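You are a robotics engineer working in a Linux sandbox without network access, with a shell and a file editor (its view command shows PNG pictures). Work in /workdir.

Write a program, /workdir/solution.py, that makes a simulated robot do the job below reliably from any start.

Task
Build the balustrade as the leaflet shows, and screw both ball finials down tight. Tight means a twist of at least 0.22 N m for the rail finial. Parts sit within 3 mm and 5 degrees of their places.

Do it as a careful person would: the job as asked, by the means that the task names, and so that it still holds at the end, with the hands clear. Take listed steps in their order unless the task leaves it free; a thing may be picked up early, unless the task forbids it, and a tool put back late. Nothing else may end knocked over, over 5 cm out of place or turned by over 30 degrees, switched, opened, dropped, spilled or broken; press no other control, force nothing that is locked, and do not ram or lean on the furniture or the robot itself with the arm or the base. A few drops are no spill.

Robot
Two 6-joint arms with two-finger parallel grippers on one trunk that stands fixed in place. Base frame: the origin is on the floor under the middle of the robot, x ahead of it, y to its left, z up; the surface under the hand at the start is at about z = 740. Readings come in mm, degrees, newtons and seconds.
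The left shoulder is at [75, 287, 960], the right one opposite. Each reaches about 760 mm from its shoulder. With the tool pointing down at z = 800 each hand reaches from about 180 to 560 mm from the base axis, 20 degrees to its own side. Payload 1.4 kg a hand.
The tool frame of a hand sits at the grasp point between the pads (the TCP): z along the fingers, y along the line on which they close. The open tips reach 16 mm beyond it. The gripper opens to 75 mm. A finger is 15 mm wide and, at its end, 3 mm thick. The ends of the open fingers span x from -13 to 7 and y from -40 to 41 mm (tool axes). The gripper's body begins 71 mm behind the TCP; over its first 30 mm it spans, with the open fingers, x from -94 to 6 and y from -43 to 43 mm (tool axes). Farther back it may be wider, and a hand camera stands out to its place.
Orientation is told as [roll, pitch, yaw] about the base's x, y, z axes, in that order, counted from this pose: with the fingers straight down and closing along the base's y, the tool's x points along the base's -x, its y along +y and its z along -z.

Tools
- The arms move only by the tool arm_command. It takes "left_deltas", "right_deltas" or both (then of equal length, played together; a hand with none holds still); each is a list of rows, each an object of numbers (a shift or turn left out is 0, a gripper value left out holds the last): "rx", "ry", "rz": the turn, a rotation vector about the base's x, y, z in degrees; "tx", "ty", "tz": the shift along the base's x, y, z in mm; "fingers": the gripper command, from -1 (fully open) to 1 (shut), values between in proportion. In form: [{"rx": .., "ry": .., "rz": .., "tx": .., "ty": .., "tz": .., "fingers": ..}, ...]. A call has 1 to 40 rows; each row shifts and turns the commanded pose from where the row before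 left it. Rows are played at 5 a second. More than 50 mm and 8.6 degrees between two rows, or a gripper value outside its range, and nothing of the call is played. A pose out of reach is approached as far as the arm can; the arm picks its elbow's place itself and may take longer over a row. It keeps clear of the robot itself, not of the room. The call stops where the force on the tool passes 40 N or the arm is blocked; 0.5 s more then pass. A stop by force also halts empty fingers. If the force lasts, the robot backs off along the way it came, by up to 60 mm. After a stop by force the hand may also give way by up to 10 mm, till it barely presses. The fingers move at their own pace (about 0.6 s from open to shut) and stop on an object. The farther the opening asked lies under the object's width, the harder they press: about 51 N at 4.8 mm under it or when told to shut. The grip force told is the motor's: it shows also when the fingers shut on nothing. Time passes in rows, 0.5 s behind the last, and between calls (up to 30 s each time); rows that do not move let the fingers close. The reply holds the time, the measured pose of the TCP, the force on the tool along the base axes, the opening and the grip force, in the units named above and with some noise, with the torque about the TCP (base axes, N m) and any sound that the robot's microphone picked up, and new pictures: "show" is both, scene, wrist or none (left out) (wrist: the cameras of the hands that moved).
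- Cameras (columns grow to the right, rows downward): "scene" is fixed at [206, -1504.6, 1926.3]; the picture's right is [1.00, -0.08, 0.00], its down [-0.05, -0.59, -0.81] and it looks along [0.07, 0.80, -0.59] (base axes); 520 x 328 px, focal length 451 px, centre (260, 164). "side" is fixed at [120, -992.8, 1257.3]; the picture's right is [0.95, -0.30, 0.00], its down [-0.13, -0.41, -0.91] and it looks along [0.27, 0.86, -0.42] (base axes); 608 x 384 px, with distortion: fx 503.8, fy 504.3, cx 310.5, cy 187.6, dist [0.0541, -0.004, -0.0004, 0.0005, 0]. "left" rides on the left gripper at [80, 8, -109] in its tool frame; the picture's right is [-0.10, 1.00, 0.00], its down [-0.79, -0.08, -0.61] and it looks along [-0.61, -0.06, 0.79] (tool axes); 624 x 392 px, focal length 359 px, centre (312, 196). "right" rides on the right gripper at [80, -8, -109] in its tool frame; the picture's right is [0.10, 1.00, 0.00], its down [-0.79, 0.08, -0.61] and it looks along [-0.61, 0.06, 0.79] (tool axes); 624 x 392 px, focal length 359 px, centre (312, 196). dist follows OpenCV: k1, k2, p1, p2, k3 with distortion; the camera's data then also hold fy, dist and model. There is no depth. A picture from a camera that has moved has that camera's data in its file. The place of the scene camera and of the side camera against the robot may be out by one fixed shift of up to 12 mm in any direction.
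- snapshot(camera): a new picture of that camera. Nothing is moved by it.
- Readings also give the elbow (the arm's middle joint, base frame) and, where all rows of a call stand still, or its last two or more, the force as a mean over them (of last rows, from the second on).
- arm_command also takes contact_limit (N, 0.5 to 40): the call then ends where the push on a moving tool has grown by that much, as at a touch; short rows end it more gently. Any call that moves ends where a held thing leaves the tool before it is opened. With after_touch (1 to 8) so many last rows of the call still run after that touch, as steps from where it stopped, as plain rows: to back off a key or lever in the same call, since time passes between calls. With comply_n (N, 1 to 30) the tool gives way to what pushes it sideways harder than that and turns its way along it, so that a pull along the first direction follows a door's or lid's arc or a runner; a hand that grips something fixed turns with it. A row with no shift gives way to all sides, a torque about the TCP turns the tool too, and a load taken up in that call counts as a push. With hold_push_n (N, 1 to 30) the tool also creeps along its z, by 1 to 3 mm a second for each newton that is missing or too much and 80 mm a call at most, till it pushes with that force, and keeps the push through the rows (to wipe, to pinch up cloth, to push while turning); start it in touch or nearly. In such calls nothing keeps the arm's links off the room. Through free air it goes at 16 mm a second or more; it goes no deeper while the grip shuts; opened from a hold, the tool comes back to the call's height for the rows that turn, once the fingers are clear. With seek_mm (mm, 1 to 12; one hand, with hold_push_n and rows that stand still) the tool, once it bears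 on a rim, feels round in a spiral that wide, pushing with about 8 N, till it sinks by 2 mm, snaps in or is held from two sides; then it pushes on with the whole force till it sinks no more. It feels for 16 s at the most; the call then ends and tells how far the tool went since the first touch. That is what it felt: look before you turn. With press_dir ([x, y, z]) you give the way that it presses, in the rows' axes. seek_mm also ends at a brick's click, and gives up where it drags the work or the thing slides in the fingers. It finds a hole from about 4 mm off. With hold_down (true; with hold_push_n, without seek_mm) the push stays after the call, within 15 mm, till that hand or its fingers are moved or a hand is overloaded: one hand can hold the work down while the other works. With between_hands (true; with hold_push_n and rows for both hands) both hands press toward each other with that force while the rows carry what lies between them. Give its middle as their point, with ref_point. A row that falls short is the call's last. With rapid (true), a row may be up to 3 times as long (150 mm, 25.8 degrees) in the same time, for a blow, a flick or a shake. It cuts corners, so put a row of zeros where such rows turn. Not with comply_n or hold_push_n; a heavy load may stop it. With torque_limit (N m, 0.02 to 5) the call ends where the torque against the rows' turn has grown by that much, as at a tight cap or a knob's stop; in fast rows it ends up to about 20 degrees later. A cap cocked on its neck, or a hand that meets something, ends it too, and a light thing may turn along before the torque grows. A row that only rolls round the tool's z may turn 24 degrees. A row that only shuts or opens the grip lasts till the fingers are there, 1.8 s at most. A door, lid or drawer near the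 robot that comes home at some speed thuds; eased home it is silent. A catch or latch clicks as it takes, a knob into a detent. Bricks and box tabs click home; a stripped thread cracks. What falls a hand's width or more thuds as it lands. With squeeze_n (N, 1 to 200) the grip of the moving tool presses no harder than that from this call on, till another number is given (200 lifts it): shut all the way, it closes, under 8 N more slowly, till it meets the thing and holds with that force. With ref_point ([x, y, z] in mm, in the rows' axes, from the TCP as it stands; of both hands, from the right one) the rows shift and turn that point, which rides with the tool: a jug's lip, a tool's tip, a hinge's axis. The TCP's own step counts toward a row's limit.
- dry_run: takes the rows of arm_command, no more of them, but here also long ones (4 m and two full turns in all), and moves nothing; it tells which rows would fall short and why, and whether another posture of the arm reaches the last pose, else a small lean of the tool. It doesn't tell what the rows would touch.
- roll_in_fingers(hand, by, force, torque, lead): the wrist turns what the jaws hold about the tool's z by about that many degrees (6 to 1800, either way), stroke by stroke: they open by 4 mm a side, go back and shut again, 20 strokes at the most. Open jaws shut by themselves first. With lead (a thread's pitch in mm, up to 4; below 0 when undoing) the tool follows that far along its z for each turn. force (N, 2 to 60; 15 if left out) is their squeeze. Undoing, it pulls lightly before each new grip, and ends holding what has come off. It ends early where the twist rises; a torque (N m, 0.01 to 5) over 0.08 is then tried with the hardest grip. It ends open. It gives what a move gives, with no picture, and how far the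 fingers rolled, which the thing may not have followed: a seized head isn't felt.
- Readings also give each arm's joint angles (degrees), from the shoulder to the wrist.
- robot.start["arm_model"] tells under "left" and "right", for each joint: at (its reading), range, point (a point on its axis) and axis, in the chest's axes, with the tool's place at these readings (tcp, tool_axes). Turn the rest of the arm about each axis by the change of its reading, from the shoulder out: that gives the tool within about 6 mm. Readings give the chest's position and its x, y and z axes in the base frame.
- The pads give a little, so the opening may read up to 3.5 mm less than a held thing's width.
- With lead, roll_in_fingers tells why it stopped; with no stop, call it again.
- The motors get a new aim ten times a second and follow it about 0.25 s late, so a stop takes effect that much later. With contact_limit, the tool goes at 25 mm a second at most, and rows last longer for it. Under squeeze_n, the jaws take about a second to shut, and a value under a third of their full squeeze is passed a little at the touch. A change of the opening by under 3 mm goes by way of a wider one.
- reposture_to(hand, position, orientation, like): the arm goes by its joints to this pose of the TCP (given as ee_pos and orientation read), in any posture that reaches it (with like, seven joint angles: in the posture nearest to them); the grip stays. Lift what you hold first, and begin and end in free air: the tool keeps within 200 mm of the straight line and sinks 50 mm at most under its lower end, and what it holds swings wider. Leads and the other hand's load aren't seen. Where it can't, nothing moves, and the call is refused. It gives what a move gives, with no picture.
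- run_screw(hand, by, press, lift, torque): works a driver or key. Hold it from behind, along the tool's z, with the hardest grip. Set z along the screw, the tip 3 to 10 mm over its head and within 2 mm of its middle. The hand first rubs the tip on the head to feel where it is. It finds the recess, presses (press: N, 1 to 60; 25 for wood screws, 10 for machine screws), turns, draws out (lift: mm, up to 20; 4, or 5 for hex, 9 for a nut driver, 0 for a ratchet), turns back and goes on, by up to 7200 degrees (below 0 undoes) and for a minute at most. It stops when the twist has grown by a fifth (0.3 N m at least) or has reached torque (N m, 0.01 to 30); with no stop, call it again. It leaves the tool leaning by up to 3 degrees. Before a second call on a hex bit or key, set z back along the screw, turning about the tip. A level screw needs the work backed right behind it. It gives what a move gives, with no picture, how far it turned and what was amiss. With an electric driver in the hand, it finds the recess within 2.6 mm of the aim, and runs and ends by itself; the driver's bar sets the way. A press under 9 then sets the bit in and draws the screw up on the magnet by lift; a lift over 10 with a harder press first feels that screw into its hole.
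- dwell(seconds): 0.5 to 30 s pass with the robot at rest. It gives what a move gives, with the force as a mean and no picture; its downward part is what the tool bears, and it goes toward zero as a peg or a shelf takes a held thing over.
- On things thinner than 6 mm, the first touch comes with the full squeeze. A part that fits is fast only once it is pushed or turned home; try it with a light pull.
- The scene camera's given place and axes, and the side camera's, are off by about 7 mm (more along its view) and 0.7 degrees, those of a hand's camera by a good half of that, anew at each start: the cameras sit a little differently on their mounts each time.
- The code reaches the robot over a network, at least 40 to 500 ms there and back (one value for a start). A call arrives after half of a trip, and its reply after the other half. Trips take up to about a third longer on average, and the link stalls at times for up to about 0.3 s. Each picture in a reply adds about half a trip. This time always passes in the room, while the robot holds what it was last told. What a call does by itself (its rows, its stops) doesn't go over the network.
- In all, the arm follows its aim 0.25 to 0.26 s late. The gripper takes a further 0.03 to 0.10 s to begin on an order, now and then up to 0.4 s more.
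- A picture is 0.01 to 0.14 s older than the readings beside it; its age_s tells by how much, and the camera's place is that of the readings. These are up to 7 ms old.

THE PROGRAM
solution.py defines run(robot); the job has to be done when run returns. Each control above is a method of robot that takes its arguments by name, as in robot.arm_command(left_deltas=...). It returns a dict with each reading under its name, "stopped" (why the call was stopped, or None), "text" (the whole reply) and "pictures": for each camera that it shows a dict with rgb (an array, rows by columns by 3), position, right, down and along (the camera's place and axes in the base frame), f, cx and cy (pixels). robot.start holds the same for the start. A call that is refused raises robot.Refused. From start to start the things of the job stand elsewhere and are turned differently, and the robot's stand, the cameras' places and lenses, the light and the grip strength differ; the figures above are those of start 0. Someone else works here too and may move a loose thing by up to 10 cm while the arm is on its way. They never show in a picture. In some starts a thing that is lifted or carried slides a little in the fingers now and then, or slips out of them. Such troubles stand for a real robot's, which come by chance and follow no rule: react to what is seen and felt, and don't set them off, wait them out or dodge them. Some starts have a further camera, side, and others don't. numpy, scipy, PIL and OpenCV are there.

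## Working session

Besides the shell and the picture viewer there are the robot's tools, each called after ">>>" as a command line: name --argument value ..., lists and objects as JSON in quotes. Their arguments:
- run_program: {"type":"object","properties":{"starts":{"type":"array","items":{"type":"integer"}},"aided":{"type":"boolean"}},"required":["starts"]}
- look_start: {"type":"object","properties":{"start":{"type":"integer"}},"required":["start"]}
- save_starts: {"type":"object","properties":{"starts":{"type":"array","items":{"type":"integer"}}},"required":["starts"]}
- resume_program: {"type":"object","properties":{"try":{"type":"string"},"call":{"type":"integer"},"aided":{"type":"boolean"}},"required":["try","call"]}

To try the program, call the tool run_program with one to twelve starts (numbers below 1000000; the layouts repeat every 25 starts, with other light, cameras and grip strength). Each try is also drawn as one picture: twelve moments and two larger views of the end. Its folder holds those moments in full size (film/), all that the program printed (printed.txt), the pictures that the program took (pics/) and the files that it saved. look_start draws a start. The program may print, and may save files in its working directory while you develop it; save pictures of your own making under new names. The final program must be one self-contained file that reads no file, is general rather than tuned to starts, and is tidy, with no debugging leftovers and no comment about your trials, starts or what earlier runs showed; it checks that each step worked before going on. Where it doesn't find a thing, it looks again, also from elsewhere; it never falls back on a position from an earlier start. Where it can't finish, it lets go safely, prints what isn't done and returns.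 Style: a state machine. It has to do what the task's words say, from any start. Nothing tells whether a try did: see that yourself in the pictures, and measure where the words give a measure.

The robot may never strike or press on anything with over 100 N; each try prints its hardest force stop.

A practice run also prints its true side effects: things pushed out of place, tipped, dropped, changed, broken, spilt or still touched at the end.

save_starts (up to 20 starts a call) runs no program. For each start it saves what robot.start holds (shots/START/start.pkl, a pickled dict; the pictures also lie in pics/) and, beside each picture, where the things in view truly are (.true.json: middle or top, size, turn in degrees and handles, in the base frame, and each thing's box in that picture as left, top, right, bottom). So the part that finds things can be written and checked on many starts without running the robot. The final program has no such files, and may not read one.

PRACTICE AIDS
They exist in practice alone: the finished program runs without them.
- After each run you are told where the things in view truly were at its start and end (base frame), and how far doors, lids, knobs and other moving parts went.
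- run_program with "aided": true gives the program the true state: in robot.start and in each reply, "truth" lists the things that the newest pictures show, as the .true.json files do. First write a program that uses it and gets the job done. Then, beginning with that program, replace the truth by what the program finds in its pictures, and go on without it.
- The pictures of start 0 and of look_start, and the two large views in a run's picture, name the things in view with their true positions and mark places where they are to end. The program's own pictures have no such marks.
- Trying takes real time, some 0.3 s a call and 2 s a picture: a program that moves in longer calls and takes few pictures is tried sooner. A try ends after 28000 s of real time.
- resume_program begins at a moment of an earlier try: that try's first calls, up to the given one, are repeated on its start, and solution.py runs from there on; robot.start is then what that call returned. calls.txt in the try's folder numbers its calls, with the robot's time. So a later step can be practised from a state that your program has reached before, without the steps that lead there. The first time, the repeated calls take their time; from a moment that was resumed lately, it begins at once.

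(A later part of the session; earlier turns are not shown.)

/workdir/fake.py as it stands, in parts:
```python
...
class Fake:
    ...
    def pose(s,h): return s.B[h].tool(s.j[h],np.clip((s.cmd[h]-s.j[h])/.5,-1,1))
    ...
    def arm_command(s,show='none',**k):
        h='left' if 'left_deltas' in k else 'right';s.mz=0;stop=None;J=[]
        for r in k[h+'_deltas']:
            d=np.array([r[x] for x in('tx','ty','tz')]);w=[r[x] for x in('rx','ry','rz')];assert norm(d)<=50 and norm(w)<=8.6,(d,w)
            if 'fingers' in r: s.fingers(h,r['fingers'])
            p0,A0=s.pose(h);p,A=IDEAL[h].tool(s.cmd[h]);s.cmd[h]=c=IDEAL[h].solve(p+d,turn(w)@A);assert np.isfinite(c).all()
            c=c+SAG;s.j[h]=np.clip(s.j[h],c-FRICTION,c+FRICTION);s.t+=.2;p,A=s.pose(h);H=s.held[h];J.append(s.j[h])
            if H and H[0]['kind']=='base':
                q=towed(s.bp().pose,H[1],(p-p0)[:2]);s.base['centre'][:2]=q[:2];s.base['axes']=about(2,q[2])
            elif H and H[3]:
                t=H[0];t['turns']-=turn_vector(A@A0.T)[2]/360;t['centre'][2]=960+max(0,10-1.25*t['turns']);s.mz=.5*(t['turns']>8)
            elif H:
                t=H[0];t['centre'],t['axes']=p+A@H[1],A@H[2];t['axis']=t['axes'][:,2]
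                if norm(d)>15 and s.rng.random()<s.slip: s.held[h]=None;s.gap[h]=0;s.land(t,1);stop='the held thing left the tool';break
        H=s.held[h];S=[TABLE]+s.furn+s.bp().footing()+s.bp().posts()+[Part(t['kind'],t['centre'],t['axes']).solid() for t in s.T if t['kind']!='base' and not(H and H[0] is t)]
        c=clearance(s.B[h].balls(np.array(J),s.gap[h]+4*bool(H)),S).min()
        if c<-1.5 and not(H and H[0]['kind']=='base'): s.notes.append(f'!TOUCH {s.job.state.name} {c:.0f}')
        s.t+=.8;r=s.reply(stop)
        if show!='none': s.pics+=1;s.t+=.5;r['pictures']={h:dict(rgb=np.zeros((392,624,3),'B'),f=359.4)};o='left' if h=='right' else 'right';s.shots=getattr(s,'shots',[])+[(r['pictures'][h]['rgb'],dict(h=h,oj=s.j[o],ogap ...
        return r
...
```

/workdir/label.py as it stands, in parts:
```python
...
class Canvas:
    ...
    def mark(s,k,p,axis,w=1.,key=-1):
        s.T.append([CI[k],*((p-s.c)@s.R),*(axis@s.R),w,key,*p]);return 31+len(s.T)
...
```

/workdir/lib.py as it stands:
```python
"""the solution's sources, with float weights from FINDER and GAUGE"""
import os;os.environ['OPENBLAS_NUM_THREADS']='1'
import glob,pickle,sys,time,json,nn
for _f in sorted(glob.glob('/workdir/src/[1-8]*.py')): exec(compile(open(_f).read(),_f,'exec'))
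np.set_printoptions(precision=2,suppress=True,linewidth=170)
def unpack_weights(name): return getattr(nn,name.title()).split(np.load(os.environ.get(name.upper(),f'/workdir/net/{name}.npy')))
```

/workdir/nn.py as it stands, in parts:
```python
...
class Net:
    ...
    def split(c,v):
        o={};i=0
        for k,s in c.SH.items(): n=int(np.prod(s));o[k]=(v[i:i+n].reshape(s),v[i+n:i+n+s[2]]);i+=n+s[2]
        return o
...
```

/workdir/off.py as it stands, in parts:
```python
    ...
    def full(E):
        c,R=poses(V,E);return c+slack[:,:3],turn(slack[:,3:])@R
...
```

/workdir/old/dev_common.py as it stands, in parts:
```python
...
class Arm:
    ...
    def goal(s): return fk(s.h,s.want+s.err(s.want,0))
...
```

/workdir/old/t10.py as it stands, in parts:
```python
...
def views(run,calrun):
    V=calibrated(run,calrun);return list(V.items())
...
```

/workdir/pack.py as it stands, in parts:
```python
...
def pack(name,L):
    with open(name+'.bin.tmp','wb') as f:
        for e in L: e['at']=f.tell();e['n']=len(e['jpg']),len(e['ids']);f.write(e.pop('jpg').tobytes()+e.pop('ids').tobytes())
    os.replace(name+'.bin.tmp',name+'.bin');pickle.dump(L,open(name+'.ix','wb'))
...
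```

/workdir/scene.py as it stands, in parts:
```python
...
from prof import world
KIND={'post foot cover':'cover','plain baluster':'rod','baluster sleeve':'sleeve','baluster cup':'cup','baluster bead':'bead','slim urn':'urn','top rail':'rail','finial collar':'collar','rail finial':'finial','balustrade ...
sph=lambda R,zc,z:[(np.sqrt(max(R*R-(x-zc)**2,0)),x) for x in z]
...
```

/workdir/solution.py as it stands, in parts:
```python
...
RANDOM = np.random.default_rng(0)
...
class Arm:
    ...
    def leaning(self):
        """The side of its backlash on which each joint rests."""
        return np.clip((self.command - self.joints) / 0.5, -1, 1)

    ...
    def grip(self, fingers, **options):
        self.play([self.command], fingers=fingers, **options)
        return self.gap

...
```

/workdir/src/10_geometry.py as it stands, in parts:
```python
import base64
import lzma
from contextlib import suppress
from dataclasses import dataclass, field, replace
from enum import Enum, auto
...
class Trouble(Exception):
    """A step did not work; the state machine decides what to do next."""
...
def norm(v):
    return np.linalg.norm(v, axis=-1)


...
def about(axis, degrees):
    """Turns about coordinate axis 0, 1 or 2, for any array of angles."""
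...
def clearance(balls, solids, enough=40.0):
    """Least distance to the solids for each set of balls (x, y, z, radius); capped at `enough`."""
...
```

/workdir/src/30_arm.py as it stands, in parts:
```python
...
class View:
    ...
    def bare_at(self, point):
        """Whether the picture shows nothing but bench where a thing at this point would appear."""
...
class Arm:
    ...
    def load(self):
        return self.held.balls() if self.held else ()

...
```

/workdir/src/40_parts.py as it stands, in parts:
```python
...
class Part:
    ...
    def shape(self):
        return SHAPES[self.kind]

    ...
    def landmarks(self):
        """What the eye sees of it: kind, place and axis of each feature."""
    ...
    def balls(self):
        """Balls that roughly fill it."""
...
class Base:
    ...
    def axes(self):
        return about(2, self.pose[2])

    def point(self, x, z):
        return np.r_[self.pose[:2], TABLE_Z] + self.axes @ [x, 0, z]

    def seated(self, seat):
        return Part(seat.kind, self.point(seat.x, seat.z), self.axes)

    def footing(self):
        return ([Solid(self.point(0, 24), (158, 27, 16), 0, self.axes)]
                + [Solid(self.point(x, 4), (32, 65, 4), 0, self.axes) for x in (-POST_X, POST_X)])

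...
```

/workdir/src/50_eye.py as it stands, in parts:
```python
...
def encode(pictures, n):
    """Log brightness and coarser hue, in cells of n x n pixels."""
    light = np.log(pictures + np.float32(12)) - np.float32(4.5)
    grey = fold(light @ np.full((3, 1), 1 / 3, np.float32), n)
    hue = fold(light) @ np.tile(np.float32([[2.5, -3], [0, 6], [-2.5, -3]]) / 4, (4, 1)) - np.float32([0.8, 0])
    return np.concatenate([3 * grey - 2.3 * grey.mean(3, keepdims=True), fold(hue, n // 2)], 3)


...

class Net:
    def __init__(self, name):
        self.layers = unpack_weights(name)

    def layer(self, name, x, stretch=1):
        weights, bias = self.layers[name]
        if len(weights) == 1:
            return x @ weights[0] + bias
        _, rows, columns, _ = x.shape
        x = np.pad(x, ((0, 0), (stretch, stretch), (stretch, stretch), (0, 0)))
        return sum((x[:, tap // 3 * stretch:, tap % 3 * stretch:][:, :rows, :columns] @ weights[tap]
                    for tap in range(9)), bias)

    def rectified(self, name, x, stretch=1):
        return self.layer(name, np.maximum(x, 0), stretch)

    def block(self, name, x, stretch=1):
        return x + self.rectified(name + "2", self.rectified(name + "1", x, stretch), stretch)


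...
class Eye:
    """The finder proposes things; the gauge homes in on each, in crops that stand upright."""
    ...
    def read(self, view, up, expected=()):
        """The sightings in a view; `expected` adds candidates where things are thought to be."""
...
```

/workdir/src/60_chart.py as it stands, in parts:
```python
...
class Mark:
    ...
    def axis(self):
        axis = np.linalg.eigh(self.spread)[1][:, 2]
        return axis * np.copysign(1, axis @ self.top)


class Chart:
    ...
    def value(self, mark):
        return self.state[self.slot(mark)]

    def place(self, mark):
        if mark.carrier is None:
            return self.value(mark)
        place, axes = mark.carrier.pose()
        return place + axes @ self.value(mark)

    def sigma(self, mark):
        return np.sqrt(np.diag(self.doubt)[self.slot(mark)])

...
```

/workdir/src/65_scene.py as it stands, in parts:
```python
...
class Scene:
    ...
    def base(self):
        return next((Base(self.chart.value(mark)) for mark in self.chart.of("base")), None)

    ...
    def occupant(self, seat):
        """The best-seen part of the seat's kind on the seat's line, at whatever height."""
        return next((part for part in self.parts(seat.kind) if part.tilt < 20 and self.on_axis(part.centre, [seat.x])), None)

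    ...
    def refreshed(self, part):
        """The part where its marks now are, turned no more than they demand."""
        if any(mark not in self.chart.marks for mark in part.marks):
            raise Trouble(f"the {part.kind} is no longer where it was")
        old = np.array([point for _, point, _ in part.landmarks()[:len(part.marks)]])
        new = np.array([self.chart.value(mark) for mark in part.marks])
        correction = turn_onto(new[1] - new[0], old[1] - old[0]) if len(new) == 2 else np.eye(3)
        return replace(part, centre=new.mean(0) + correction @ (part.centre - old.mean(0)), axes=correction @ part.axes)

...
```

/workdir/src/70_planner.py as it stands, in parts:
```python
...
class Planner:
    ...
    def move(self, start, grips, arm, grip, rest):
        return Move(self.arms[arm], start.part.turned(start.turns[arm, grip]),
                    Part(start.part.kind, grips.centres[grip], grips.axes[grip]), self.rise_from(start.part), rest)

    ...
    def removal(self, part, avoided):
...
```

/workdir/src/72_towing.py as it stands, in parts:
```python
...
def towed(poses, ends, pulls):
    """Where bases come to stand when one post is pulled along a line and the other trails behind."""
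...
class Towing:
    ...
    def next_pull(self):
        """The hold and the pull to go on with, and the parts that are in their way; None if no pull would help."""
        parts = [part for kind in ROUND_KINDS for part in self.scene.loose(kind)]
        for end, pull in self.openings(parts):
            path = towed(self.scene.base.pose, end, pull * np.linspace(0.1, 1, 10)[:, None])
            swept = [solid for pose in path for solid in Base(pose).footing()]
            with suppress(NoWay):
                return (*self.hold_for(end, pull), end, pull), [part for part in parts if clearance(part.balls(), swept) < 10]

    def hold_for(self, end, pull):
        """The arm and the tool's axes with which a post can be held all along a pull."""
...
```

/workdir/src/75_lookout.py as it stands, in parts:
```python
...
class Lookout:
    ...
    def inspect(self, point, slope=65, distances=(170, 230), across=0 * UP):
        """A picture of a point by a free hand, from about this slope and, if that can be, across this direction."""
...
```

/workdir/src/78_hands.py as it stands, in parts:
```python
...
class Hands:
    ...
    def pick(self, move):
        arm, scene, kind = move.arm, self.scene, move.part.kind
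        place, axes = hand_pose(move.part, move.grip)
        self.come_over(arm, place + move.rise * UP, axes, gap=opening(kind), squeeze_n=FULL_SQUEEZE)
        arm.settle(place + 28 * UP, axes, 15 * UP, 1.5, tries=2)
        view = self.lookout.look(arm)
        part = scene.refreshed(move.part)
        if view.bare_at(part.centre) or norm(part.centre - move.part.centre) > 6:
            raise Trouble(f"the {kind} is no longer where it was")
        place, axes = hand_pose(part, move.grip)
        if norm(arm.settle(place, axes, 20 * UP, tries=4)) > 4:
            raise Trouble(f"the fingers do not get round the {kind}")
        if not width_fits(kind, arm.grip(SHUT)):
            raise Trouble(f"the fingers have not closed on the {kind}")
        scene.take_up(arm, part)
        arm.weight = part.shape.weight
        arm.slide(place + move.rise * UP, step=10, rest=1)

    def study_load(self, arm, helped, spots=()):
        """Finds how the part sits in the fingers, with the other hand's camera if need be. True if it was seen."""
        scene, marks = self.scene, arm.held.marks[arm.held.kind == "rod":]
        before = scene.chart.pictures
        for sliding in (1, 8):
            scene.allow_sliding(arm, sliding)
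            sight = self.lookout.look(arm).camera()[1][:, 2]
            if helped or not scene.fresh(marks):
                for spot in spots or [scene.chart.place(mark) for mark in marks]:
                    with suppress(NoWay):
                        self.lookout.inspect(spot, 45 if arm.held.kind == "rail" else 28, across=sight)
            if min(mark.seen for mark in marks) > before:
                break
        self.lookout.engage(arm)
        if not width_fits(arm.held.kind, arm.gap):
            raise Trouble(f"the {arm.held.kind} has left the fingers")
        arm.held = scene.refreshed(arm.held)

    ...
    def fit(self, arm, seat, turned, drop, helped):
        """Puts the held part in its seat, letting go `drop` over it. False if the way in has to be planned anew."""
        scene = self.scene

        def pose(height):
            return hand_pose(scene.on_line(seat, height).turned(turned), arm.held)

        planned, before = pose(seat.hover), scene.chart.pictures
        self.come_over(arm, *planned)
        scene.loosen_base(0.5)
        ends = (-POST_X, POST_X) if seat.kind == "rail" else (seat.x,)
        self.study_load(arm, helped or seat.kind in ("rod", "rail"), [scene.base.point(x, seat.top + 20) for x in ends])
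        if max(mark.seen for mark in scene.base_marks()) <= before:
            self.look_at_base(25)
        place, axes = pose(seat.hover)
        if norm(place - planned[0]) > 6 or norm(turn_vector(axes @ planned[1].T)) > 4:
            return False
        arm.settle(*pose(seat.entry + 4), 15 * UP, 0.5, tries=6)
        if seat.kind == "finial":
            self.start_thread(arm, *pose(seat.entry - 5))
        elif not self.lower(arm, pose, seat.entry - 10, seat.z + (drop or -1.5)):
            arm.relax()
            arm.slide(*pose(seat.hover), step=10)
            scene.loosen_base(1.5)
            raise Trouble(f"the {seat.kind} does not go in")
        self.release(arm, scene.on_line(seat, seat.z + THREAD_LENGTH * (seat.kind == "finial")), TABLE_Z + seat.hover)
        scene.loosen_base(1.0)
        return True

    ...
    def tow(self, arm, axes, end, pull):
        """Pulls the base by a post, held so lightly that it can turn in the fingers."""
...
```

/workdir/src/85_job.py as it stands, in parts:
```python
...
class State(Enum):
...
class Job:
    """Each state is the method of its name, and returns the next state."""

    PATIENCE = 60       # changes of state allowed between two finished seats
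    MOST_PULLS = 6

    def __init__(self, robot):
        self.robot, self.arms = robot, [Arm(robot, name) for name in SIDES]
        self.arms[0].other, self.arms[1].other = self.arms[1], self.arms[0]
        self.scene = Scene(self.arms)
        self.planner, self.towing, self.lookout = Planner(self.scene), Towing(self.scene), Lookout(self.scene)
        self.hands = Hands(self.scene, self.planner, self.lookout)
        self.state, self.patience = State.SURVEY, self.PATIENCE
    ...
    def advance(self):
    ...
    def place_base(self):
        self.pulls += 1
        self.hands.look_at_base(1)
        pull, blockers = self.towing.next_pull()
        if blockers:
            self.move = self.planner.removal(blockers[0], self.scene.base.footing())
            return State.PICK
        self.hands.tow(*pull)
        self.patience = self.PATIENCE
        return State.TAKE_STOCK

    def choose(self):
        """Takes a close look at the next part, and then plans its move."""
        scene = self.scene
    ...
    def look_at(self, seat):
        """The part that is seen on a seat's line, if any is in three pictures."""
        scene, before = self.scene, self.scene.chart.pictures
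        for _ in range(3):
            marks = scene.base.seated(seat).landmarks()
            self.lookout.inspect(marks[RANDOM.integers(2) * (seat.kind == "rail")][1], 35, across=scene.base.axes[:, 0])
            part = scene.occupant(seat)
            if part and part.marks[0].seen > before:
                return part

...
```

```bash
cd /workdir; python3 - <<'E'
p='/workdir/src/85_job.py';s=open(p).read()
s=s.replace('''        pull, blockers = self.towing.next_pull()
        if blockers:
            self.move = self.planner.removal(blockers[0], self.scene.base.footing())
            return State.PICK
        self.hands.tow(*pull)
        self.patience = self.PATIENCE
        return State.TAKE_STOCK
''','''        pull, blockers = self.towing.next_pull()
        self.patience = self.PATIENCE
        if blockers:
            self.move = self.planner.removal(blockers[0], self.scene.base.footing())
            return State.PICK
        if not pull:
            return State.CHOOSE
        self.hands.tow(*pull)
        return State.TAKE_STOCK
''').replace("MOST_PULLS = 6","MOST_PULLS = 14")
open(p,'w').write(s)
p='/workdir/src/72_towing.py';s=open(p).read()
s=s.replace("if clearance(part.balls(), swept) < 10]\n","if clearance(part.balls(), swept) < 10]\n        return None, []\n").replace("in their way; None if no pull would help.","in their way; no pull if none would help.")
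open(p,'w').write(s)
p='/workdir/src/78_hands.py';s=open(p).read()
s=s.replace('''        if view.bare_at(part.centre) or norm(part.centre - move.part.centre) > 6:
            raise Trouble(f"the {kind} is no longer where it was")''','''        if view.bare_at(part.centre):
            raise Trouble(f"the {kind} is gone")
        if norm(part.centre - move.part.centre) > 6:
            raise Trouble(f"the {kind} has been moved")''')
open(p,'w').write(s)
E
(python3 fake.py 0 2 3 & python3 fake.py 7 15 1; wait) 2>&1 | cut -c1-900
```

```text
7 seated 16 t 2098 pics 96 cpu 20 base [0. 0.] L-35 cover:0.4/46 L55 L70 L70 L70 R50 R55 L55 R60 L55 R50 L-20 [the rail has been moved.] L-20 L55 R45 L50 L55 finial:3.2/9
0 seated 16 t 2061 pics 93 cpu 21 base [0. 0.] L55 R50 cover:1.2/60 L70 R75 L65 off grip rod [40.3  6.1 17.3] L-30 L-45 L55 R55 L25 R25 R30 L55 R0 R50 R45
15 seated 16 t 2085 pics 92 cpu 21 base [0. 0.] L-35 cover:0.9/45 L55 R70 R75 R65 L-35 R60 R55 R55 R25 R25 R-20 R-30 R-30 R50 R50 finial:1.7/7
2 seated 16 t 2173 pics 100 cpu 22 base [-15.   6.] P R50 cover:1.1/60 L45 cover:0.6/80 L70 L70 L70 R55 L55 R60 L60 R25 R45 R35 [the rail has been moved.] R35 [the rail has been moved.] R35 R45 L50 R55 R55
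1 seated 16 t 2129 pics 94 cpu 21 base [0. 0.] L25 cover:0.4/101 R55 R70 R75 L70 L-35 (rest cup up -0) R55 R60 R55 R60 R50 R25 R35 L50 L55 L55 finial:1.8/8 R50
3 seated 16 t 2152 pics 101 cpu 23 base [0. 0.] L-35 cover:0.4/46 R55 R75 L70 L70 L50 R55 L55 R55 R55 R-35 bead:0.4/60 R35 [the rail has been moved.] R35 [the rail has been moved.] R35 L50 R40 R55 R50
```

```bash
cd /workdir; grep -n "KIND=" scene.py; head -5 runs/013*/calls.txt | cut -c1-200 | head -8; df -h /workdir | tail -1; du -sh runs lab
python3 - <<'E'
p='/workdir/src/65_scene.py';s=open(p).read()
s=s.replace('''        old = np.array([point for _, point, _ in part.landmarks()[:len(part.marks)]])
        new = np.array([self.chart.value(mark) for mark in part.marks])
''','''        new = np.array([self.chart.value(mark) for mark in part.marks])
        old = np.array([min((point for _, point, _ in part.landmarks()), key=lambda point: norm(point - place)) for place in new])
''')
open(p,'w').write(s)
p='/workdir/src/10_geometry.py';s=open(p).read()
s=s.replace("import lzma\n","import lzma\nimport struct\n")
open(p,'w').write(s)
p='/workdir/src/50_eye.py';s=open(p).read()
s=s.replace('''class Net:
''','''def unpack_weights(name):
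    """A net's layers by name: weights (taps, inputs, outputs) and biases."""
    data, layers, at = lzma.decompress(base64.b85decode("".join(WEIGHTS[name].split()))), {}, 0
    while at < len(data):
        label, *shape, step = struct.unpack_from("<8s3Hf", data, at)
        biases = np.frombuffer(data, np.float32, shape[2], at + 18)
        steps = np.frombuffer(data, np.int8, np.prod(shape), at + 18 + biases.nbytes)
        layers[label.decode().strip()] = steps.reshape(shape) * np.float32(step), biases
        at += 18 + biases.nbytes + steps.nbytes
    return layers


class Net:
''')
open(p,'w').write(s)
E
cat > build.py <<'E'
"""build.py [dev [NAME=value ...]] : joins the sources and the packed weights into solution.py"""
import glob,sys,os,lzma,base64,struct,textwrap,numpy as np,nn
def packed(name):
    f=f'net/{name}.npy';Q=float(open(f'net/{name}.q').read());out=b''
    for k,(w,b) in getattr(nn,name.title()).split(np.load(f)).items():
        s=max(float(w.std()*Q*(.15 if k in('stem','out') else .5 if len(w)==1 else 1)),float(abs(w).max())/127)
        out+=struct.pack('<8s3Hf',k.ljust(8).encode(),*w.shape,s)+b.astype('<f4').tobytes()+np.round(w/s).astype('i1').tobytes()
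    t=base64.b85encode(lzma.compress(out,filters=[dict(id=lzma.FILTER_LZMA2,preset=9,lc=0,lp=0,pb=0)])).decode()
    return '\n'.join(t[i:i+120] for i in range(0,len(t),120))
text=''.join(open(f).read() for f in sorted(glob.glob('src/[0-8]*.py')))
if len(sys.argv)>1: text+='\n\n'+open('devrun.py').read()+'\n'+'\n'.join(sys.argv[2:])+'\n'
text+='\n\n# ---------------------------------------------------------------- the two nets\' weights (int8, lzma, base 85)\n\nWEIGHTS = {\n'+''.join(f'    "{n}": """\n{packed(n)}\n""",\n' for n in('finder','gauge'))+'}\n'
open('solution.py','w').write(text);print(len(text),'chars')
E
echo 0.15 > net/finder.q; echo 0.12 > net/gauge.q
cat > devrun.py <<'E'
import pickle,os,time,gzip,glob,traceback,builtins
np.set_printoptions(precision=1,suppress=True,linewidth=170)
MAXT=6;TMAX=4000;UNTIL=99
NAMES={'cover':'cover','rod':'plain','sleeve':'sleeve','cup':'cup','urn':'urn','bead':'bead','rail':'top rail','collar':'collar','finial':'finial','base':'base'}
LOG=[]
def say(*a): LOG.append(' '.join(str(x) for x in a))
class Rec:
    def __init__(s,robot): s.r=robot;s.start=s.last=robot.start;s.Refused=robot.Refused;s.log=[];s.n=0;s.views=[];s.job=None
    def __getattr__(s,n):
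        def f(**k):
            s.n+=1;r=getattr(s.r,n)(**k);q={a:b for a,b in r.items() if a!='pictures'}
            s.log.append((s.n,n,{a:(len(b) if 'deltas' in a else b) for a,b in k.items()},q,s.job and s.job.state.name,s.job and {a.name:(a.command.copy(),a.goal.copy(),a.build.errors) for a in s.job.arms}))
            if 'clock' in r: s.last=r
            return r
        return f
def true(kind,near):
    T=[t for t in REC.last.get('truth') or [] if NAMES[kind] in t['name']]
    return min(T,key=lambda t:norm(np.subtract(t['centre'],near)),default=None)
def err(kind,p):
    t=true(kind,p);return p-t['centre'] if t and norm(p-t['centre'])<60 else np.full(3,np.nan)
def rel(kind,seat,scene):
    t,b=true(kind,scene.base.point(seat.x,seat.top)),true('base',scene.base.point(0,100))
    if not(t and b): return ''
    A=about(2,b['yaw']);A=A*np.sign(A[:,0]@scene.base.axes[:,0]);d=(np.subtract(t['centre'],b['centre'])@A)[:2]-[seat.x,0]
    return f"true {d.round(1)} z{t['centre'][2]-740:.0f} t{t['tilt']:.0f}" if norm(d)<50 else ''
def hook(cls,name,before=None,after=None):
    f=getattr(cls,name);static=isinstance(cls.__dict__[name],staticmethod)
    def g(*a,**k):
        if before: before(*a,**k)
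        r=f(*a,**k)
        if after: after(r,*a,**k)
        return r
    setattr(cls,name,staticmethod(g) if static else g)
def on_picture(v,arm):
    o=arm.other;v.rec=dict(h=arm.name,j=v.joints,way=v.way,gap=arm.gap,oj=o.joints,oway=o.leaning(),ogap=o.gap,truth=REC.last.get('truth'),call=REC.n,focal=v.focal,state=REC.job.state.name,clock=REC.last['clock']);REC.views.append(v.rec)
def on_absorb(r,chart,view,S):
    sc=REC.job.scene
    view.rec.update(E=np.array([a.build.errors for a in chart.arms]),S=[(s.kind,s.ray,s.distance,s.blur,s.axis,s.sense,s.quality) for s in S],
        marks=[(m.kind,m.carrier and m.carrier.name,chart.value(m),chart.place(m),m.axis(),m.credit,m.seen==chart.pictures,chart.sigma(m)) for m in chart.marks],
        held={a.name:(a.held.kind,a.held.centre,a.held.axes) for a in chart.arms if a.held},filled=[s.filled for s in sc.seats])
    del view.rec['S'][40:]
def on_load(r,hands,arm,*a):
    p,A=arm.pose();h=arm.held;say('load',h.centre,'e',err(h.kind,p+A@h.centre),'seen',[m.seen-hands.scene.chart.pictures if m.seen>=0 else 'no' for m in h.marks])
def on_entry(hands,arm,*a): say('entry',rel(arm.held.kind,REC.job.seat,REC.job.scene))
hook(Arm,'picture',after=on_picture);hook(Chart,'absorb',after=on_absorb);hook(Hands,'study_load',after=on_load);hook(Hands,'lower',on_entry)
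hook(Hands,'start_thread',lambda arm,*a:on_entry(0,arm))
hook(Hands,'wiggle',lambda arm,place,axes,r:say('WIGGLE',r,'%.1f'%(arm.pose()[0][2]-place[2])))
hook(Hands,'pick',lambda s,m:say(m.part.kind,m.arm.name[0].upper()+'%d'%round(np.degrees(np.arctan2(-m.grip.axes[0,2],-m.grip.axes[2,2]))),m.part.centre.round(),'t%d'%m.part.tilt,'REST' if m.rest else ''))
hook(Scene,'take_up',lambda s,arm,part:say('e',err(part.kind,part.centre),'gap',arm.gap))
hook(Hands,'fit',lambda s,arm,seat,t,drop,helped:say('x%d'%seat.x,'drop%d'%drop))
hook(Hands,'release',lambda s,arm,*a:say('rel',rel(arm.held.kind,REC.job.seat,s.scene) if REC.job.state is State.FIT else ''))
hook(Hands,'tow',lambda s,arm,ax,end,pull:say('tow',arm.name,end,pull.round(),s.scene.base.pose,'->',towed(s.scene.base.pose,end,pull)),lambda r,s,*a:say('now',s.scene.base.pose))
hook(Job,'look_at',after=lambda p,job,seat:say('look',p and '%.1f'%(p.centre[2]-740),rel(seat.kind,seat,job.scene)))
class Saver(pickle.Pickler):
    def persistent_id(s,o):
        if isinstance(o,type) and globals().get(o.__name__) is o and o.__module__==__name__: return ('c',o.__name__)
        if isinstance(o,State): return ('s',o.name)
        if isinstance(o,Rec): return ('r',)
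        if isinstance(o,Eye): return ('e',)
        if isinstance(o,np.ndarray) and o.size>1e5 and o.dtype==np.float32: return ('a',o.shape,o.astype('f2').tobytes())
class Loader(pickle.Unpickler):
    def persistent_load(s,p): return globals()[p[1]] if p[0]=='c' else State[p[1]] if p[0]=='s' else REC if p[0]=='r' else Eye() if p[0]=='e' else np.frombuffer(p[2],'f2').reshape(p[1]).astype('f')
def run(robot):
    global REC,print
    REC=Rec(robot);print=say;troubles=0;t0=time.process_time()
    if robot.start['clock']>1:
        f=sorted(glob.glob('/workdir/runs/*/ck_*_%.1f.gz'%robot.start['clock']))[-1];job=Loader(gzip.open(f)).load();REC.n=int(f.split('_')[-2])
    else: job=Job(REC)
    REC.job=job;progress=None
    try:
        while job.state is not State.DONE:
            st=job.state;job.advance();troubles+=any(x.startswith('Trouble') for x in LOG)
            if LOG or st is State.SEARCH: builtins.print('%d/%d'%(REC.last['clock'],REC.n),st.name,*LOG,file=open('dev.txt','a'));LOG.clear()
            if job.state is State.TAKE_STOCK and progress!=(progress:=([(s.filled,s.tight) for s in job.scene.seats],job.pulls)):
                with gzip.open('ck_%d_%.1f.gz'%(REC.n,REC.last['clock']),'wb',1) as f: Saver(f).dump(job)
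                pickle.dump((REC.log,REC.views),open('log.pkl','wb'))
            if troubles>MAXT or REC.last['clock']>TMAX or (job.scene.step or 0)>UNTIL or os.path.exists('/workdir/STOP'): break
    except Exception: builtins.print(*LOG,traceback.format_exc(),file=open('dev.txt','a'))
    pickle.dump((REC.log,REC.views),open('log.pkl','wb'))
    builtins.print('filled',sum(s.filled+s.tight for s in job.scene.seats),'troubles',troubles,'cpu %d'%(time.process_time()-t0))
E
python3 build.py dev MAXT=3; python3 - <<'E'
import runpy,time
t=time.time();g=runpy.run_path('/workdir/solution.py');e=g['Eye']();print(time.time()-t)
import cv2,numpy as np,glob,sys
sys.path.insert(0,'/workdir');import lib
e2=lib.Eye();f=sorted(glob.glob('/workdir/runs/010*/pics/*_left.png'))[5]
for E,V in((e,g['View']),(e2,lib.View)):
    v=V(None,cv2.imread(f)[...,::-1].copy(),359.4,None,None);print([(s.kind,np.round(s.ray[:2]*359,1).tolist(),round(s.distance)) for s in E.read(v,np.array([0,-.5,-.86]))][:4])
E
python3 fake.py 2 3 | cut -c1-600
```

```text
3:KIND={'post foot cover':'cover','plain baluster':'rod','baluster sleeve':'sleeve','baluster cup':'cup','baluster bead':'bead','slim urn':'urn','top rail':'rail','finial collar':'collar','rail finial':'finial','balustrade base':'base'}
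==> runs/013_start0/calls.txt <==
1 0.8 s reposture_to
2 1.6 s reposture_to
3 6.3 s arm_command
4 10.1 s arm_command
5 10.9 s reposture_to

==> runs/013_start15/calls.txt <==
/dev/vda        252G  3.7G   78G   5% /
1.4G	runs
533M	lab
544008 chars
0.32497453689575195
[('stud', [193.0, 126.6], 298), ('tip', [-17.9, -85.7], 275), ('tip', [26.5, -24.4], 261), ('cover', [-115.6, 75.2], 432)]
[('stud', [193.0, 126.6], 295), ('tip', [-17.8, -85.6], 281), ('tip', [26.5, -24.3], 262), ('cover', [-115.6, 75.2], 432)]
2 seated 16 t 2061 pics 93 cpu 22 base [-15.   6.] P R50 cover:1.1/60 L45 cover:0.6/80 L70 L70 L70 R55 L55 R60 L60 R25 R45 R35 R45 L50 R55 R55 finial:1.7/9
3 seated 16 t 2061 pics 94 cpu 22 base [0. 0.] L-35 cover:0.4/46 R55 R75 L70 L70 L50 R55 L55 R55 R55 R-35 bead:0.4/60 R35 [the rail is not down in its seat.] L50 R40 R55 finial:1.7/10 R45
```

```bash
cd /workdir; python3 - <<'E'
p='/workdir/src/85_job.py';s=open(p).read()
s=s.replace('''        """The part that is seen on a seat's line, if any is in three pictures."""''','''        """The part that is seen on a seat's line, if any is in three tries."""''')
s=s.replace('''            marks = scene.base.seated(seat).landmarks()
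            self.lookout.inspect(marks[RANDOM.integers(2) * (seat.kind == "rail")][1], 35, across=scene.base.axes[:, 0])
            part = scene.occupant(seat)
            if part and part.marks[0].seen > before:
''','''            for _, point, _ in scene.base.seated(seat).landmarks()[:1 + (seat.kind == "rail")]:
                self.lookout.inspect(point, 35, across=scene.base.axes[:, 0])
            part = scene.occupant(seat)
            if part and min(mark.seen for mark in part.marks) > before:
''')
open(p,'w').write(s)
E
echo 0.05 > net/finder.q; echo 0.04 > net/gauge.q; python3 build.py dev MAXT=3
```

```text
633844 chars
```

>>> run_program --starts '[50,52,53,57,65,51]' --aided true

```text
start 50: the program ran to its end; ended at 331 s after 117 calls; force stops 0; side effects: none; picture: runs/014_start50/film.png
truly, at the start (base frame, mm): balustrade base middle [389.0, -48.0, 844.0], turned 93.0 degrees; post foot cover middle [319.0, 243.0, 764.0], turned 120.0 degrees; post foot cover middle [211.0, 284.0, 764.0], turned 46.0 degrees; plain baluster middle [454.0, 360.0, 837.0], turned -85.0 degrees; plain baluster middle [459.0, 300.0, 837.0], turned -85.0 degrees; plain baluster middle [464.0, 240.0, 837.0], turned -85.0 degrees; baluster sleeve middle [558.0, 90.0, 763.0], turned -72.0 degrees; baluster cup middle [313.0, 430.0, 755.0], turned -69.0 degrees; baluster sleeve middle [184.0, -18.0, 763.0], turned -103.0 degrees; baluster bead middle [522.0, -15.0, 756.0], turned -40.0 degrees; baluster bead middle [493.0, -277.0, 771.0], turned 75.0 degrees; slim urn middle [482.0, -354.0, 786.0], turned 59.0 degrees; top rail middle [258.0, -14.0, 771.0], turned -84.0 degrees; finial collar middle [240.0, -275.0, 761.0], turned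 -90.0 degrees; finial collar middle [240.0, -345.0, 761.0], turned -90.0 degrees; rail finial middle [367.0, -490.0, 763.0], turned -150.0 degrees
truly, at the end (base frame, mm): balustrade base middle [389.0, -48.0, 844.0], turned 93.0 degrees; post foot cover middle [319.0, 243.0, 764.0], turned 120.0 degrees; post foot cover middle [383.0, 76.0, 789.0], turned -77.0 degrees; plain baluster middle [454.0, 360.0, 837.0], turned -85.0 degrees; plain baluster middle [459.0, 300.0, 837.0], turned -85.0 degrees; plain baluster middle [464.0, 240.0, 837.0], turned -85.0 degrees; baluster sleeve middle [558.0, 90.0, 763.0], turned -72.0 degrees; baluster cup middle [313.0, 430.0, 755.0], turned -69.0 degrees; baluster sleeve middle [184.0, -18.0, 763.0], turned -103.0 degrees; baluster bead middle [522.0, -15.0, 756.0], turned -40.0 degrees; baluster bead middle [493.0, -277.0, 771.0], turned 75.0 degrees; slim urn middle [482.0, -354.0, 786.0], turned 59.0 degrees; top rail middle [258.0, -14.0, 771.0], turned -84.0 degrees; finial collar middle [240.0, -275.0, 761.0], turned -90.0 degrees; finial collar middle [240.0, -345.0, 761.0], turned -90.0 degrees; rail finial middle [367.0, -490.0, 763.0], turned -150.0 degrees
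filled 1 troubles 4 cpu 7

start 52: the program ran to its end; ended at 559 s after 221 calls; force stops 0; side effects: bal baluster0 is still touched; picture: runs/014_start52/film.png
truly, at the start (base frame, mm): balustrade base middle [515.0, -37.0, 844.0], turned -91.0 degrees; post foot cover middle [586.0, 258.0, 749.0], turned -110.0 degrees; post foot cover middle [386.0, 70.0, 749.0], turned -48.0 degrees; plain baluster middle [498.0, 355.0, 837.0], turned -88.0 degrees; plain baluster middle [500.0, 295.0, 837.0], turned -88.0 degrees; plain baluster middle [501.0, 235.0, 837.0], turned -88.0 degrees; baluster sleeve middle [578.0, 327.0, 763.0], turned 3.0 degrees; baluster cup middle [410.0, 273.0, 770.0], turned -93.0 degrees; baluster sleeve middle [315.0, 194.0, 778.0], turned 123.0 degrees; baluster bead middle [378.0, -191.0, 756.0], turned 163.0 degrees; baluster bead middle [578.0, -364.0, 756.0], turned -78.0 degrees; slim urn middle [371.0, -274.0, 786.0], turned 13.0 degrees; top rail middle [303.0, -28.0, 771.0], turned -89.0 degrees; finial collar middle [369.0, -50.0, 746.0], turned -81.0 degrees; finial collar middle [381.0, -134.0, 746.0], turned -89.0 degrees; rail finial middle [301.0, -364.0, 778.0], turned 162.0 degrees
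truly, at the end (base frame, mm): balustrade base middle [500.0, -31.0, 844.0], turned -97.0 degrees; post foot cover middle [515.0, 93.0, 789.0], turned -64.0 degrees; post foot cover middle [484.0, -155.0, 789.0], turned -87.0 degrees; plain baluster middle [496.0, -33.0, 879.0], turned -79.0 degrees; plain baluster middle [500.0, 295.0, 837.0], turned -88.0 degrees; plain baluster middle [501.0, 235.0, 837.0], turned -88.0 degrees; baluster sleeve middle [578.0, 327.0, 763.0], turned 3.0 degrees; baluster cup middle [410.0, 273.0, 770.0], turned -93.0 degrees; baluster sleeve middle [315.0, 194.0, 778.0], turned 123.0 degrees; baluster bead middle [378.0, -191.0, 756.0], turned 163.0 degrees; baluster bead middle [578.0, -364.0, 756.0], turned -78.0 degrees; slim urn middle [371.0, -274.0, 786.0], turned 13.0 degrees; top rail middle [303.0, -28.0, 771.0], turned -89.0 degrees; finial collar middle [369.0, -50.0, 746.0], turned -81.0 degrees; finial collar middle [381.0, -134.0, 746.0], turned -89.0 degrees; rail finial middle [301.0, -364.0, 778.0], turned 162.0 degrees
filled 2 troubles 4 cpu 13

start 53: the program ran to its end; ended at 377 s after 137 calls; force stops 0; side effects: bal cover0 is still touched; picture: runs/014_start53/film.png
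truly, at the start (base frame, mm): balustrade base middle [450.0, 10.0, 844.0], turned -90.0 degrees; post foot cover middle [268.0, 270.0, 764.0], turned -66.0 degrees; post foot cover middle [253.0, 496.0, 749.0], turned 52.0 degrees; plain baluster middle [430.0, 404.0, 837.0], turned -90.0 degrees; plain baluster middle [430.0, 344.0, 837.0], turned -90.0 degrees; plain baluster middle [430.0, 284.0, 837.0], turned -90.0 degrees; baluster sleeve middle [551.0, 262.0, 763.0], turned -18.0 degrees; baluster cup middle [347.0, -1.0, 755.0], turned -25.0 degrees; baluster sleeve middle [333.0, 171.0, 763.0], turned -128.0 degrees; baluster bead middle [200.0, -363.0, 771.0], turned 126.0 degrees; baluster bead middle [291.0, -325.0, 771.0], turned 71.0 degrees; slim urn middle [557.0, 7.0, 771.0], turned -77.0 degrees; top rail middle [253.0, 9.0, 771.0], turned -87.0 degrees; finial collar middle [226.0, -220.0, 761.0], turned -91.0 degrees; finial collar middle [263.0, -445.0, 746.0], turned -15.0 degrees; rail finial middle [373.0, -431.0, 763.0], turned -32.0 degrees
truly, at the end (base frame, mm): balustrade base middle [450.0, 10.0, 844.0], turned -90.0 degrees; post foot cover middle [268.0, 269.0, 764.0], turned -66.0 degrees; post foot cover middle [450.0, -115.0, 789.0], turned 46.0 degrees; plain baluster middle [430.0, 404.0, 837.0], turned -90.0 degrees; plain baluster middle [430.0, 344.0, 837.0], turned -90.0 degrees; plain baluster middle [430.0, 284.0, 837.0], turned -90.0 degrees; baluster sleeve middle [551.0, 262.0, 763.0], turned -18.0 degrees; baluster cup middle [347.0, -1.0, 755.0], turned -25.0 degrees; baluster sleeve middle [333.0, 171.0, 763.0], turned -128.0 degrees; baluster bead middle [200.0, -363.0, 771.0], turned 126.0 degrees; baluster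 bead middle [291.0, -325.0, 771.0], turned 71.0 degrees; slim urn middle [557.0, 7.0, 771.0], turned -77.0 degrees; top rail middle [253.0, 9.0, 771.0], turned -87.0 degrees; finial collar middle [226.0, -220.0, 761.0], turned -91.0 degrees; finial collar middle [263.0, -445.0, 746.0], turned -15.0 degrees; rail finial middle [373.0, -431.0, 763.0], turned -32.0 degrees
filled 1 troubles 4 cpu 7

start 57: the program ran to its end; ended at 529 s after 215 calls; force stops 0; side effects: bal baluster1 is still touched; picture: runs/014_start57/film.png
truly, at the start (base frame, mm): balustrade base middle [500.0, 60.0, 844.0], turned -90.0 degrees; post foot cover middle [371.0, 531.0, 749.0], turned -112.0 degrees; post foot cover middle [373.0, 308.0, 764.0], turned -3.0 degrees; plain baluster middle [510.0, 425.0, 837.0], turned -90.0 degrees; plain baluster middle [510.0, 365.0, 837.0], turned -90.0 degrees; plain baluster middle [510.0, 305.0, 837.0], turned -90.0 degrees; baluster sleeve middle [405.0, 124.0, 763.0], turned 174.0 degrees; baluster cup middle [394.0, 207.0, 755.0], turned 18.0 degrees; baluster sleeve middle [380.0, 47.0, 763.0], turned -93.0 degrees; baluster bead middle [363.0, -174.0, 771.0], turned -98.0 degrees; baluster bead middle [480.0, -150.0, 771.0], turned -157.0 degrees; slim urn middle [515.0, -343.0, 786.0], turned 26.0 degrees; top rail middle [311.0, 77.0, 771.0], turned -89.0 degrees; finial collar middle [350.0, -405.0, 746.0], turned 36.0 degrees; finial collar middle [290.0, -245.0, 761.0], turned -90.0 degrees; rail finial middle [238.0, -322.0, 763.0], turned -173.0 degrees
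truly, at the end (base frame, mm): balustrade base middle [500.0, 60.0, 844.0], turned -90.0 degrees; post foot cover middle [500.0, -65.0, 789.0], turned -142.0 degrees; post foot cover middle [500.0, 185.0, 789.0], turned -21.0 degrees; plain baluster middle [510.0, 425.0, 837.0], turned -90.0 degrees; plain baluster middle [499.0, 65.0, 881.0], turned -118.0 degrees; plain baluster middle [510.0, 305.0, 837.0], turned -90.0 degrees; baluster sleeve middle [405.0, 124.0, 763.0], turned 174.0 degrees; baluster cup middle [394.0, 207.0, 755.0], turned 18.0 degrees; baluster sleeve middle [380.0, 47.0, 763.0], turned -93.0 degrees; baluster bead middle [363.0, -174.0, 771.0], turned -98.0 degrees; baluster bead middle [480.0, -150.0, 771.0], turned -157.0 degrees; slim urn middle [515.0, -343.0, 786.0], turned 26.0 degrees; top rail middle [311.0, 77.0, 771.0], turned -89.0 degrees; finial collar middle [350.0, -405.0, 746.0], turned 36.0 degrees; finial collar middle [290.0, -245.0, 761.0], turned -90.0 degrees; rail finial middle [238.0, -322.0, 763.0], turned -173.0 degrees
filled 2 troubles 4 cpu 11

start 65: the program ran to its end; ended at 421 s after 174 calls; force stops 0; side effects: bal baluster0 is still touched; picture: runs/014_start65/film.png
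truly, at the start (base frame, mm): balustrade base middle [400.0, -90.0, 844.0], turned -90.0 degrees; post foot cover middle [281.0, 239.0, 764.0], turned -119.0 degrees; post foot cover middle [391.0, 379.0, 749.0], turned 8.0 degrees; plain baluster middle [410.0, 275.0, 837.0], turned -90.0 degrees; plain baluster middle [410.0, 215.0, 837.0], turned -90.0 degrees; plain baluster middle [410.0, 155.0, 837.0], turned -90.0 degrees; baluster sleeve middle [215.0, 197.0, 778.0], turned -54.0 degrees; baluster cup middle [199.0, 362.0, 755.0], turned 50.0 degrees; baluster sleeve middle [310.0, 82.0, 763.0], turned -5.0 degrees; baluster bead middle [291.0, -282.0, 771.0], turned -46.0 degrees; baluster bead middle [219.0, -567.0, 756.0], turned 43.0 degrees; slim urn middle [288.0, -416.0, 786.0], turned -179.0 degrees; top rail middle [205.0, -95.0, 771.0], turned -94.0 degrees; finial collar middle [190.0, -325.0, 761.0], turned -90.0 degrees; finial collar middle [190.0, -395.0, 761.0], turned -90.0 degrees; rail finial middle [230.0, -501.0, 778.0], turned -97.0 degrees
truly, at the end (base frame, mm): balustrade base middle [400.0, -90.0, 844.0], turned -90.0 degrees; post foot cover middle [400.0, -214.0, 789.0], turned -101.0 degrees; post foot cover middle [400.0, 35.0, 789.0], turned 119.0 degrees; plain baluster middle [403.0, -150.0, 886.0], turned -73.0 degrees; plain baluster middle [410.0, 215.0, 837.0], turned -90.0 degrees; plain baluster middle [400.0, -90.0, 837.0], turned -132.0 degrees; baluster sleeve middle [215.0, 197.0, 778.0], turned -54.0 degrees; baluster cup middle [199.0, 362.0, 755.0], turned 50.0 degrees; baluster sleeve middle [310.0, 82.0, 763.0], turned -5.0 degrees; baluster bead middle [291.0, -282.0, 771.0], turned -46.0 degrees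; baluster bead middle [219.0, -567.0, 756.0], turned 43.0 degrees; slim urn middle [288.0, -416.0, 786.0], turned -179.0 degrees; top rail middle [205.0, -95.0, 771.0], turned -94.0 degrees; finial collar middle [190.0, -325.0, 761.0], turned -90.0 degrees; finial collar middle [190.0, -395.0, 761.0], turned -90.0 degrees; rail finial middle [230.0, -501.0, 778.0], turned -97.0 degrees
filled 3 troubles 4 cpu 11

start 51: the program ran to its end; ended at 596 s after 205 calls; force stops 0; side effects: bal baluster1 is still touched; picture: runs/014_start51/film.png
truly, at the start (base frame, mm): balustrade base middle [467.0, -37.0, 844.0], turned -89.0 degrees; post foot cover middle [275.0, 304.0, 764.0], turned -20.0 degrees; post foot cover middle [497.0, 197.0, 749.0], turned 14.0 degrees; plain baluster middle [440.0, 343.0, 837.0], turned -94.0 degrees; plain baluster middle [436.0, 283.0, 837.0], turned -94.0 degrees; plain baluster middle [432.0, 223.0, 837.0], turned -94.0 degrees; baluster sleeve middle [378.0, 175.0, 778.0], turned 1.0 degrees; baluster cup middle [372.0, 420.0, 762.0], turned 48.0 degrees; baluster sleeve middle [216.0, 114.0, 763.0], turned -1.0 degrees; baluster bead middle [448.0, -305.0, 771.0], turned -16.0 degrees; baluster bead middle [380.0, -504.0, 756.0], turned -44.0 degrees; slim urn middle [489.0, -407.0, 786.0], turned -147.0 degrees; top rail middle [260.0, -40.0, 771.0], turned -90.0 degrees; finial collar middle [240.0, -275.0, 761.0], turned -90.0 degrees; finial collar middle [343.0, -104.0, 746.0], turned -174.0 degrees; rail finial middle [339.0, -316.0, 778.0], turned 73.0 degrees
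truly, at the end (base frame, mm): balustrade base middle [467.0, -37.0, 844.0], turned -89.0 degrees; post foot cover middle [469.0, -162.0, 789.0], turned -37.0 degrees; post foot cover middle [464.0, 88.0, 789.0], turned -26.0 degrees; plain baluster middle [440.0, 343.0, 837.0], turned -94.0 degrees; plain baluster middle [465.0, -33.0, 873.0], turned -120.0 degrees; plain baluster middle [432.0, 223.0, 837.0], turned -94.0 degrees; baluster sleeve middle [378.0, 175.0, 778.0], turned 1.0 degrees; baluster cup middle [372.0, 420.0, 762.0], turned 48.0 degrees; baluster sleeve middle [216.0, 114.0, 763.0], turned -1.0 degrees; baluster bead middle [448.0, -305.0, 771.0], turned -16.0 degrees; baluster bead middle [380.0, -504.0, 756.0], turned -44.0 degrees; slim urn middle [489.0, -407.0, 786.0], turned -147.0 degrees; top rail middle [260.0, -40.0, 771.0], turned -90.0 degrees; finial collar middle [240.0, -275.0, 761.0], turned -90.0 degrees; finial collar middle [343.0, -104.0, 746.0], turned -174.0 degrees; rail finial middle [339.0, -316.0, 778.0], turned 73.0 degrees
filled 2 troubles 4 cpu 12
```

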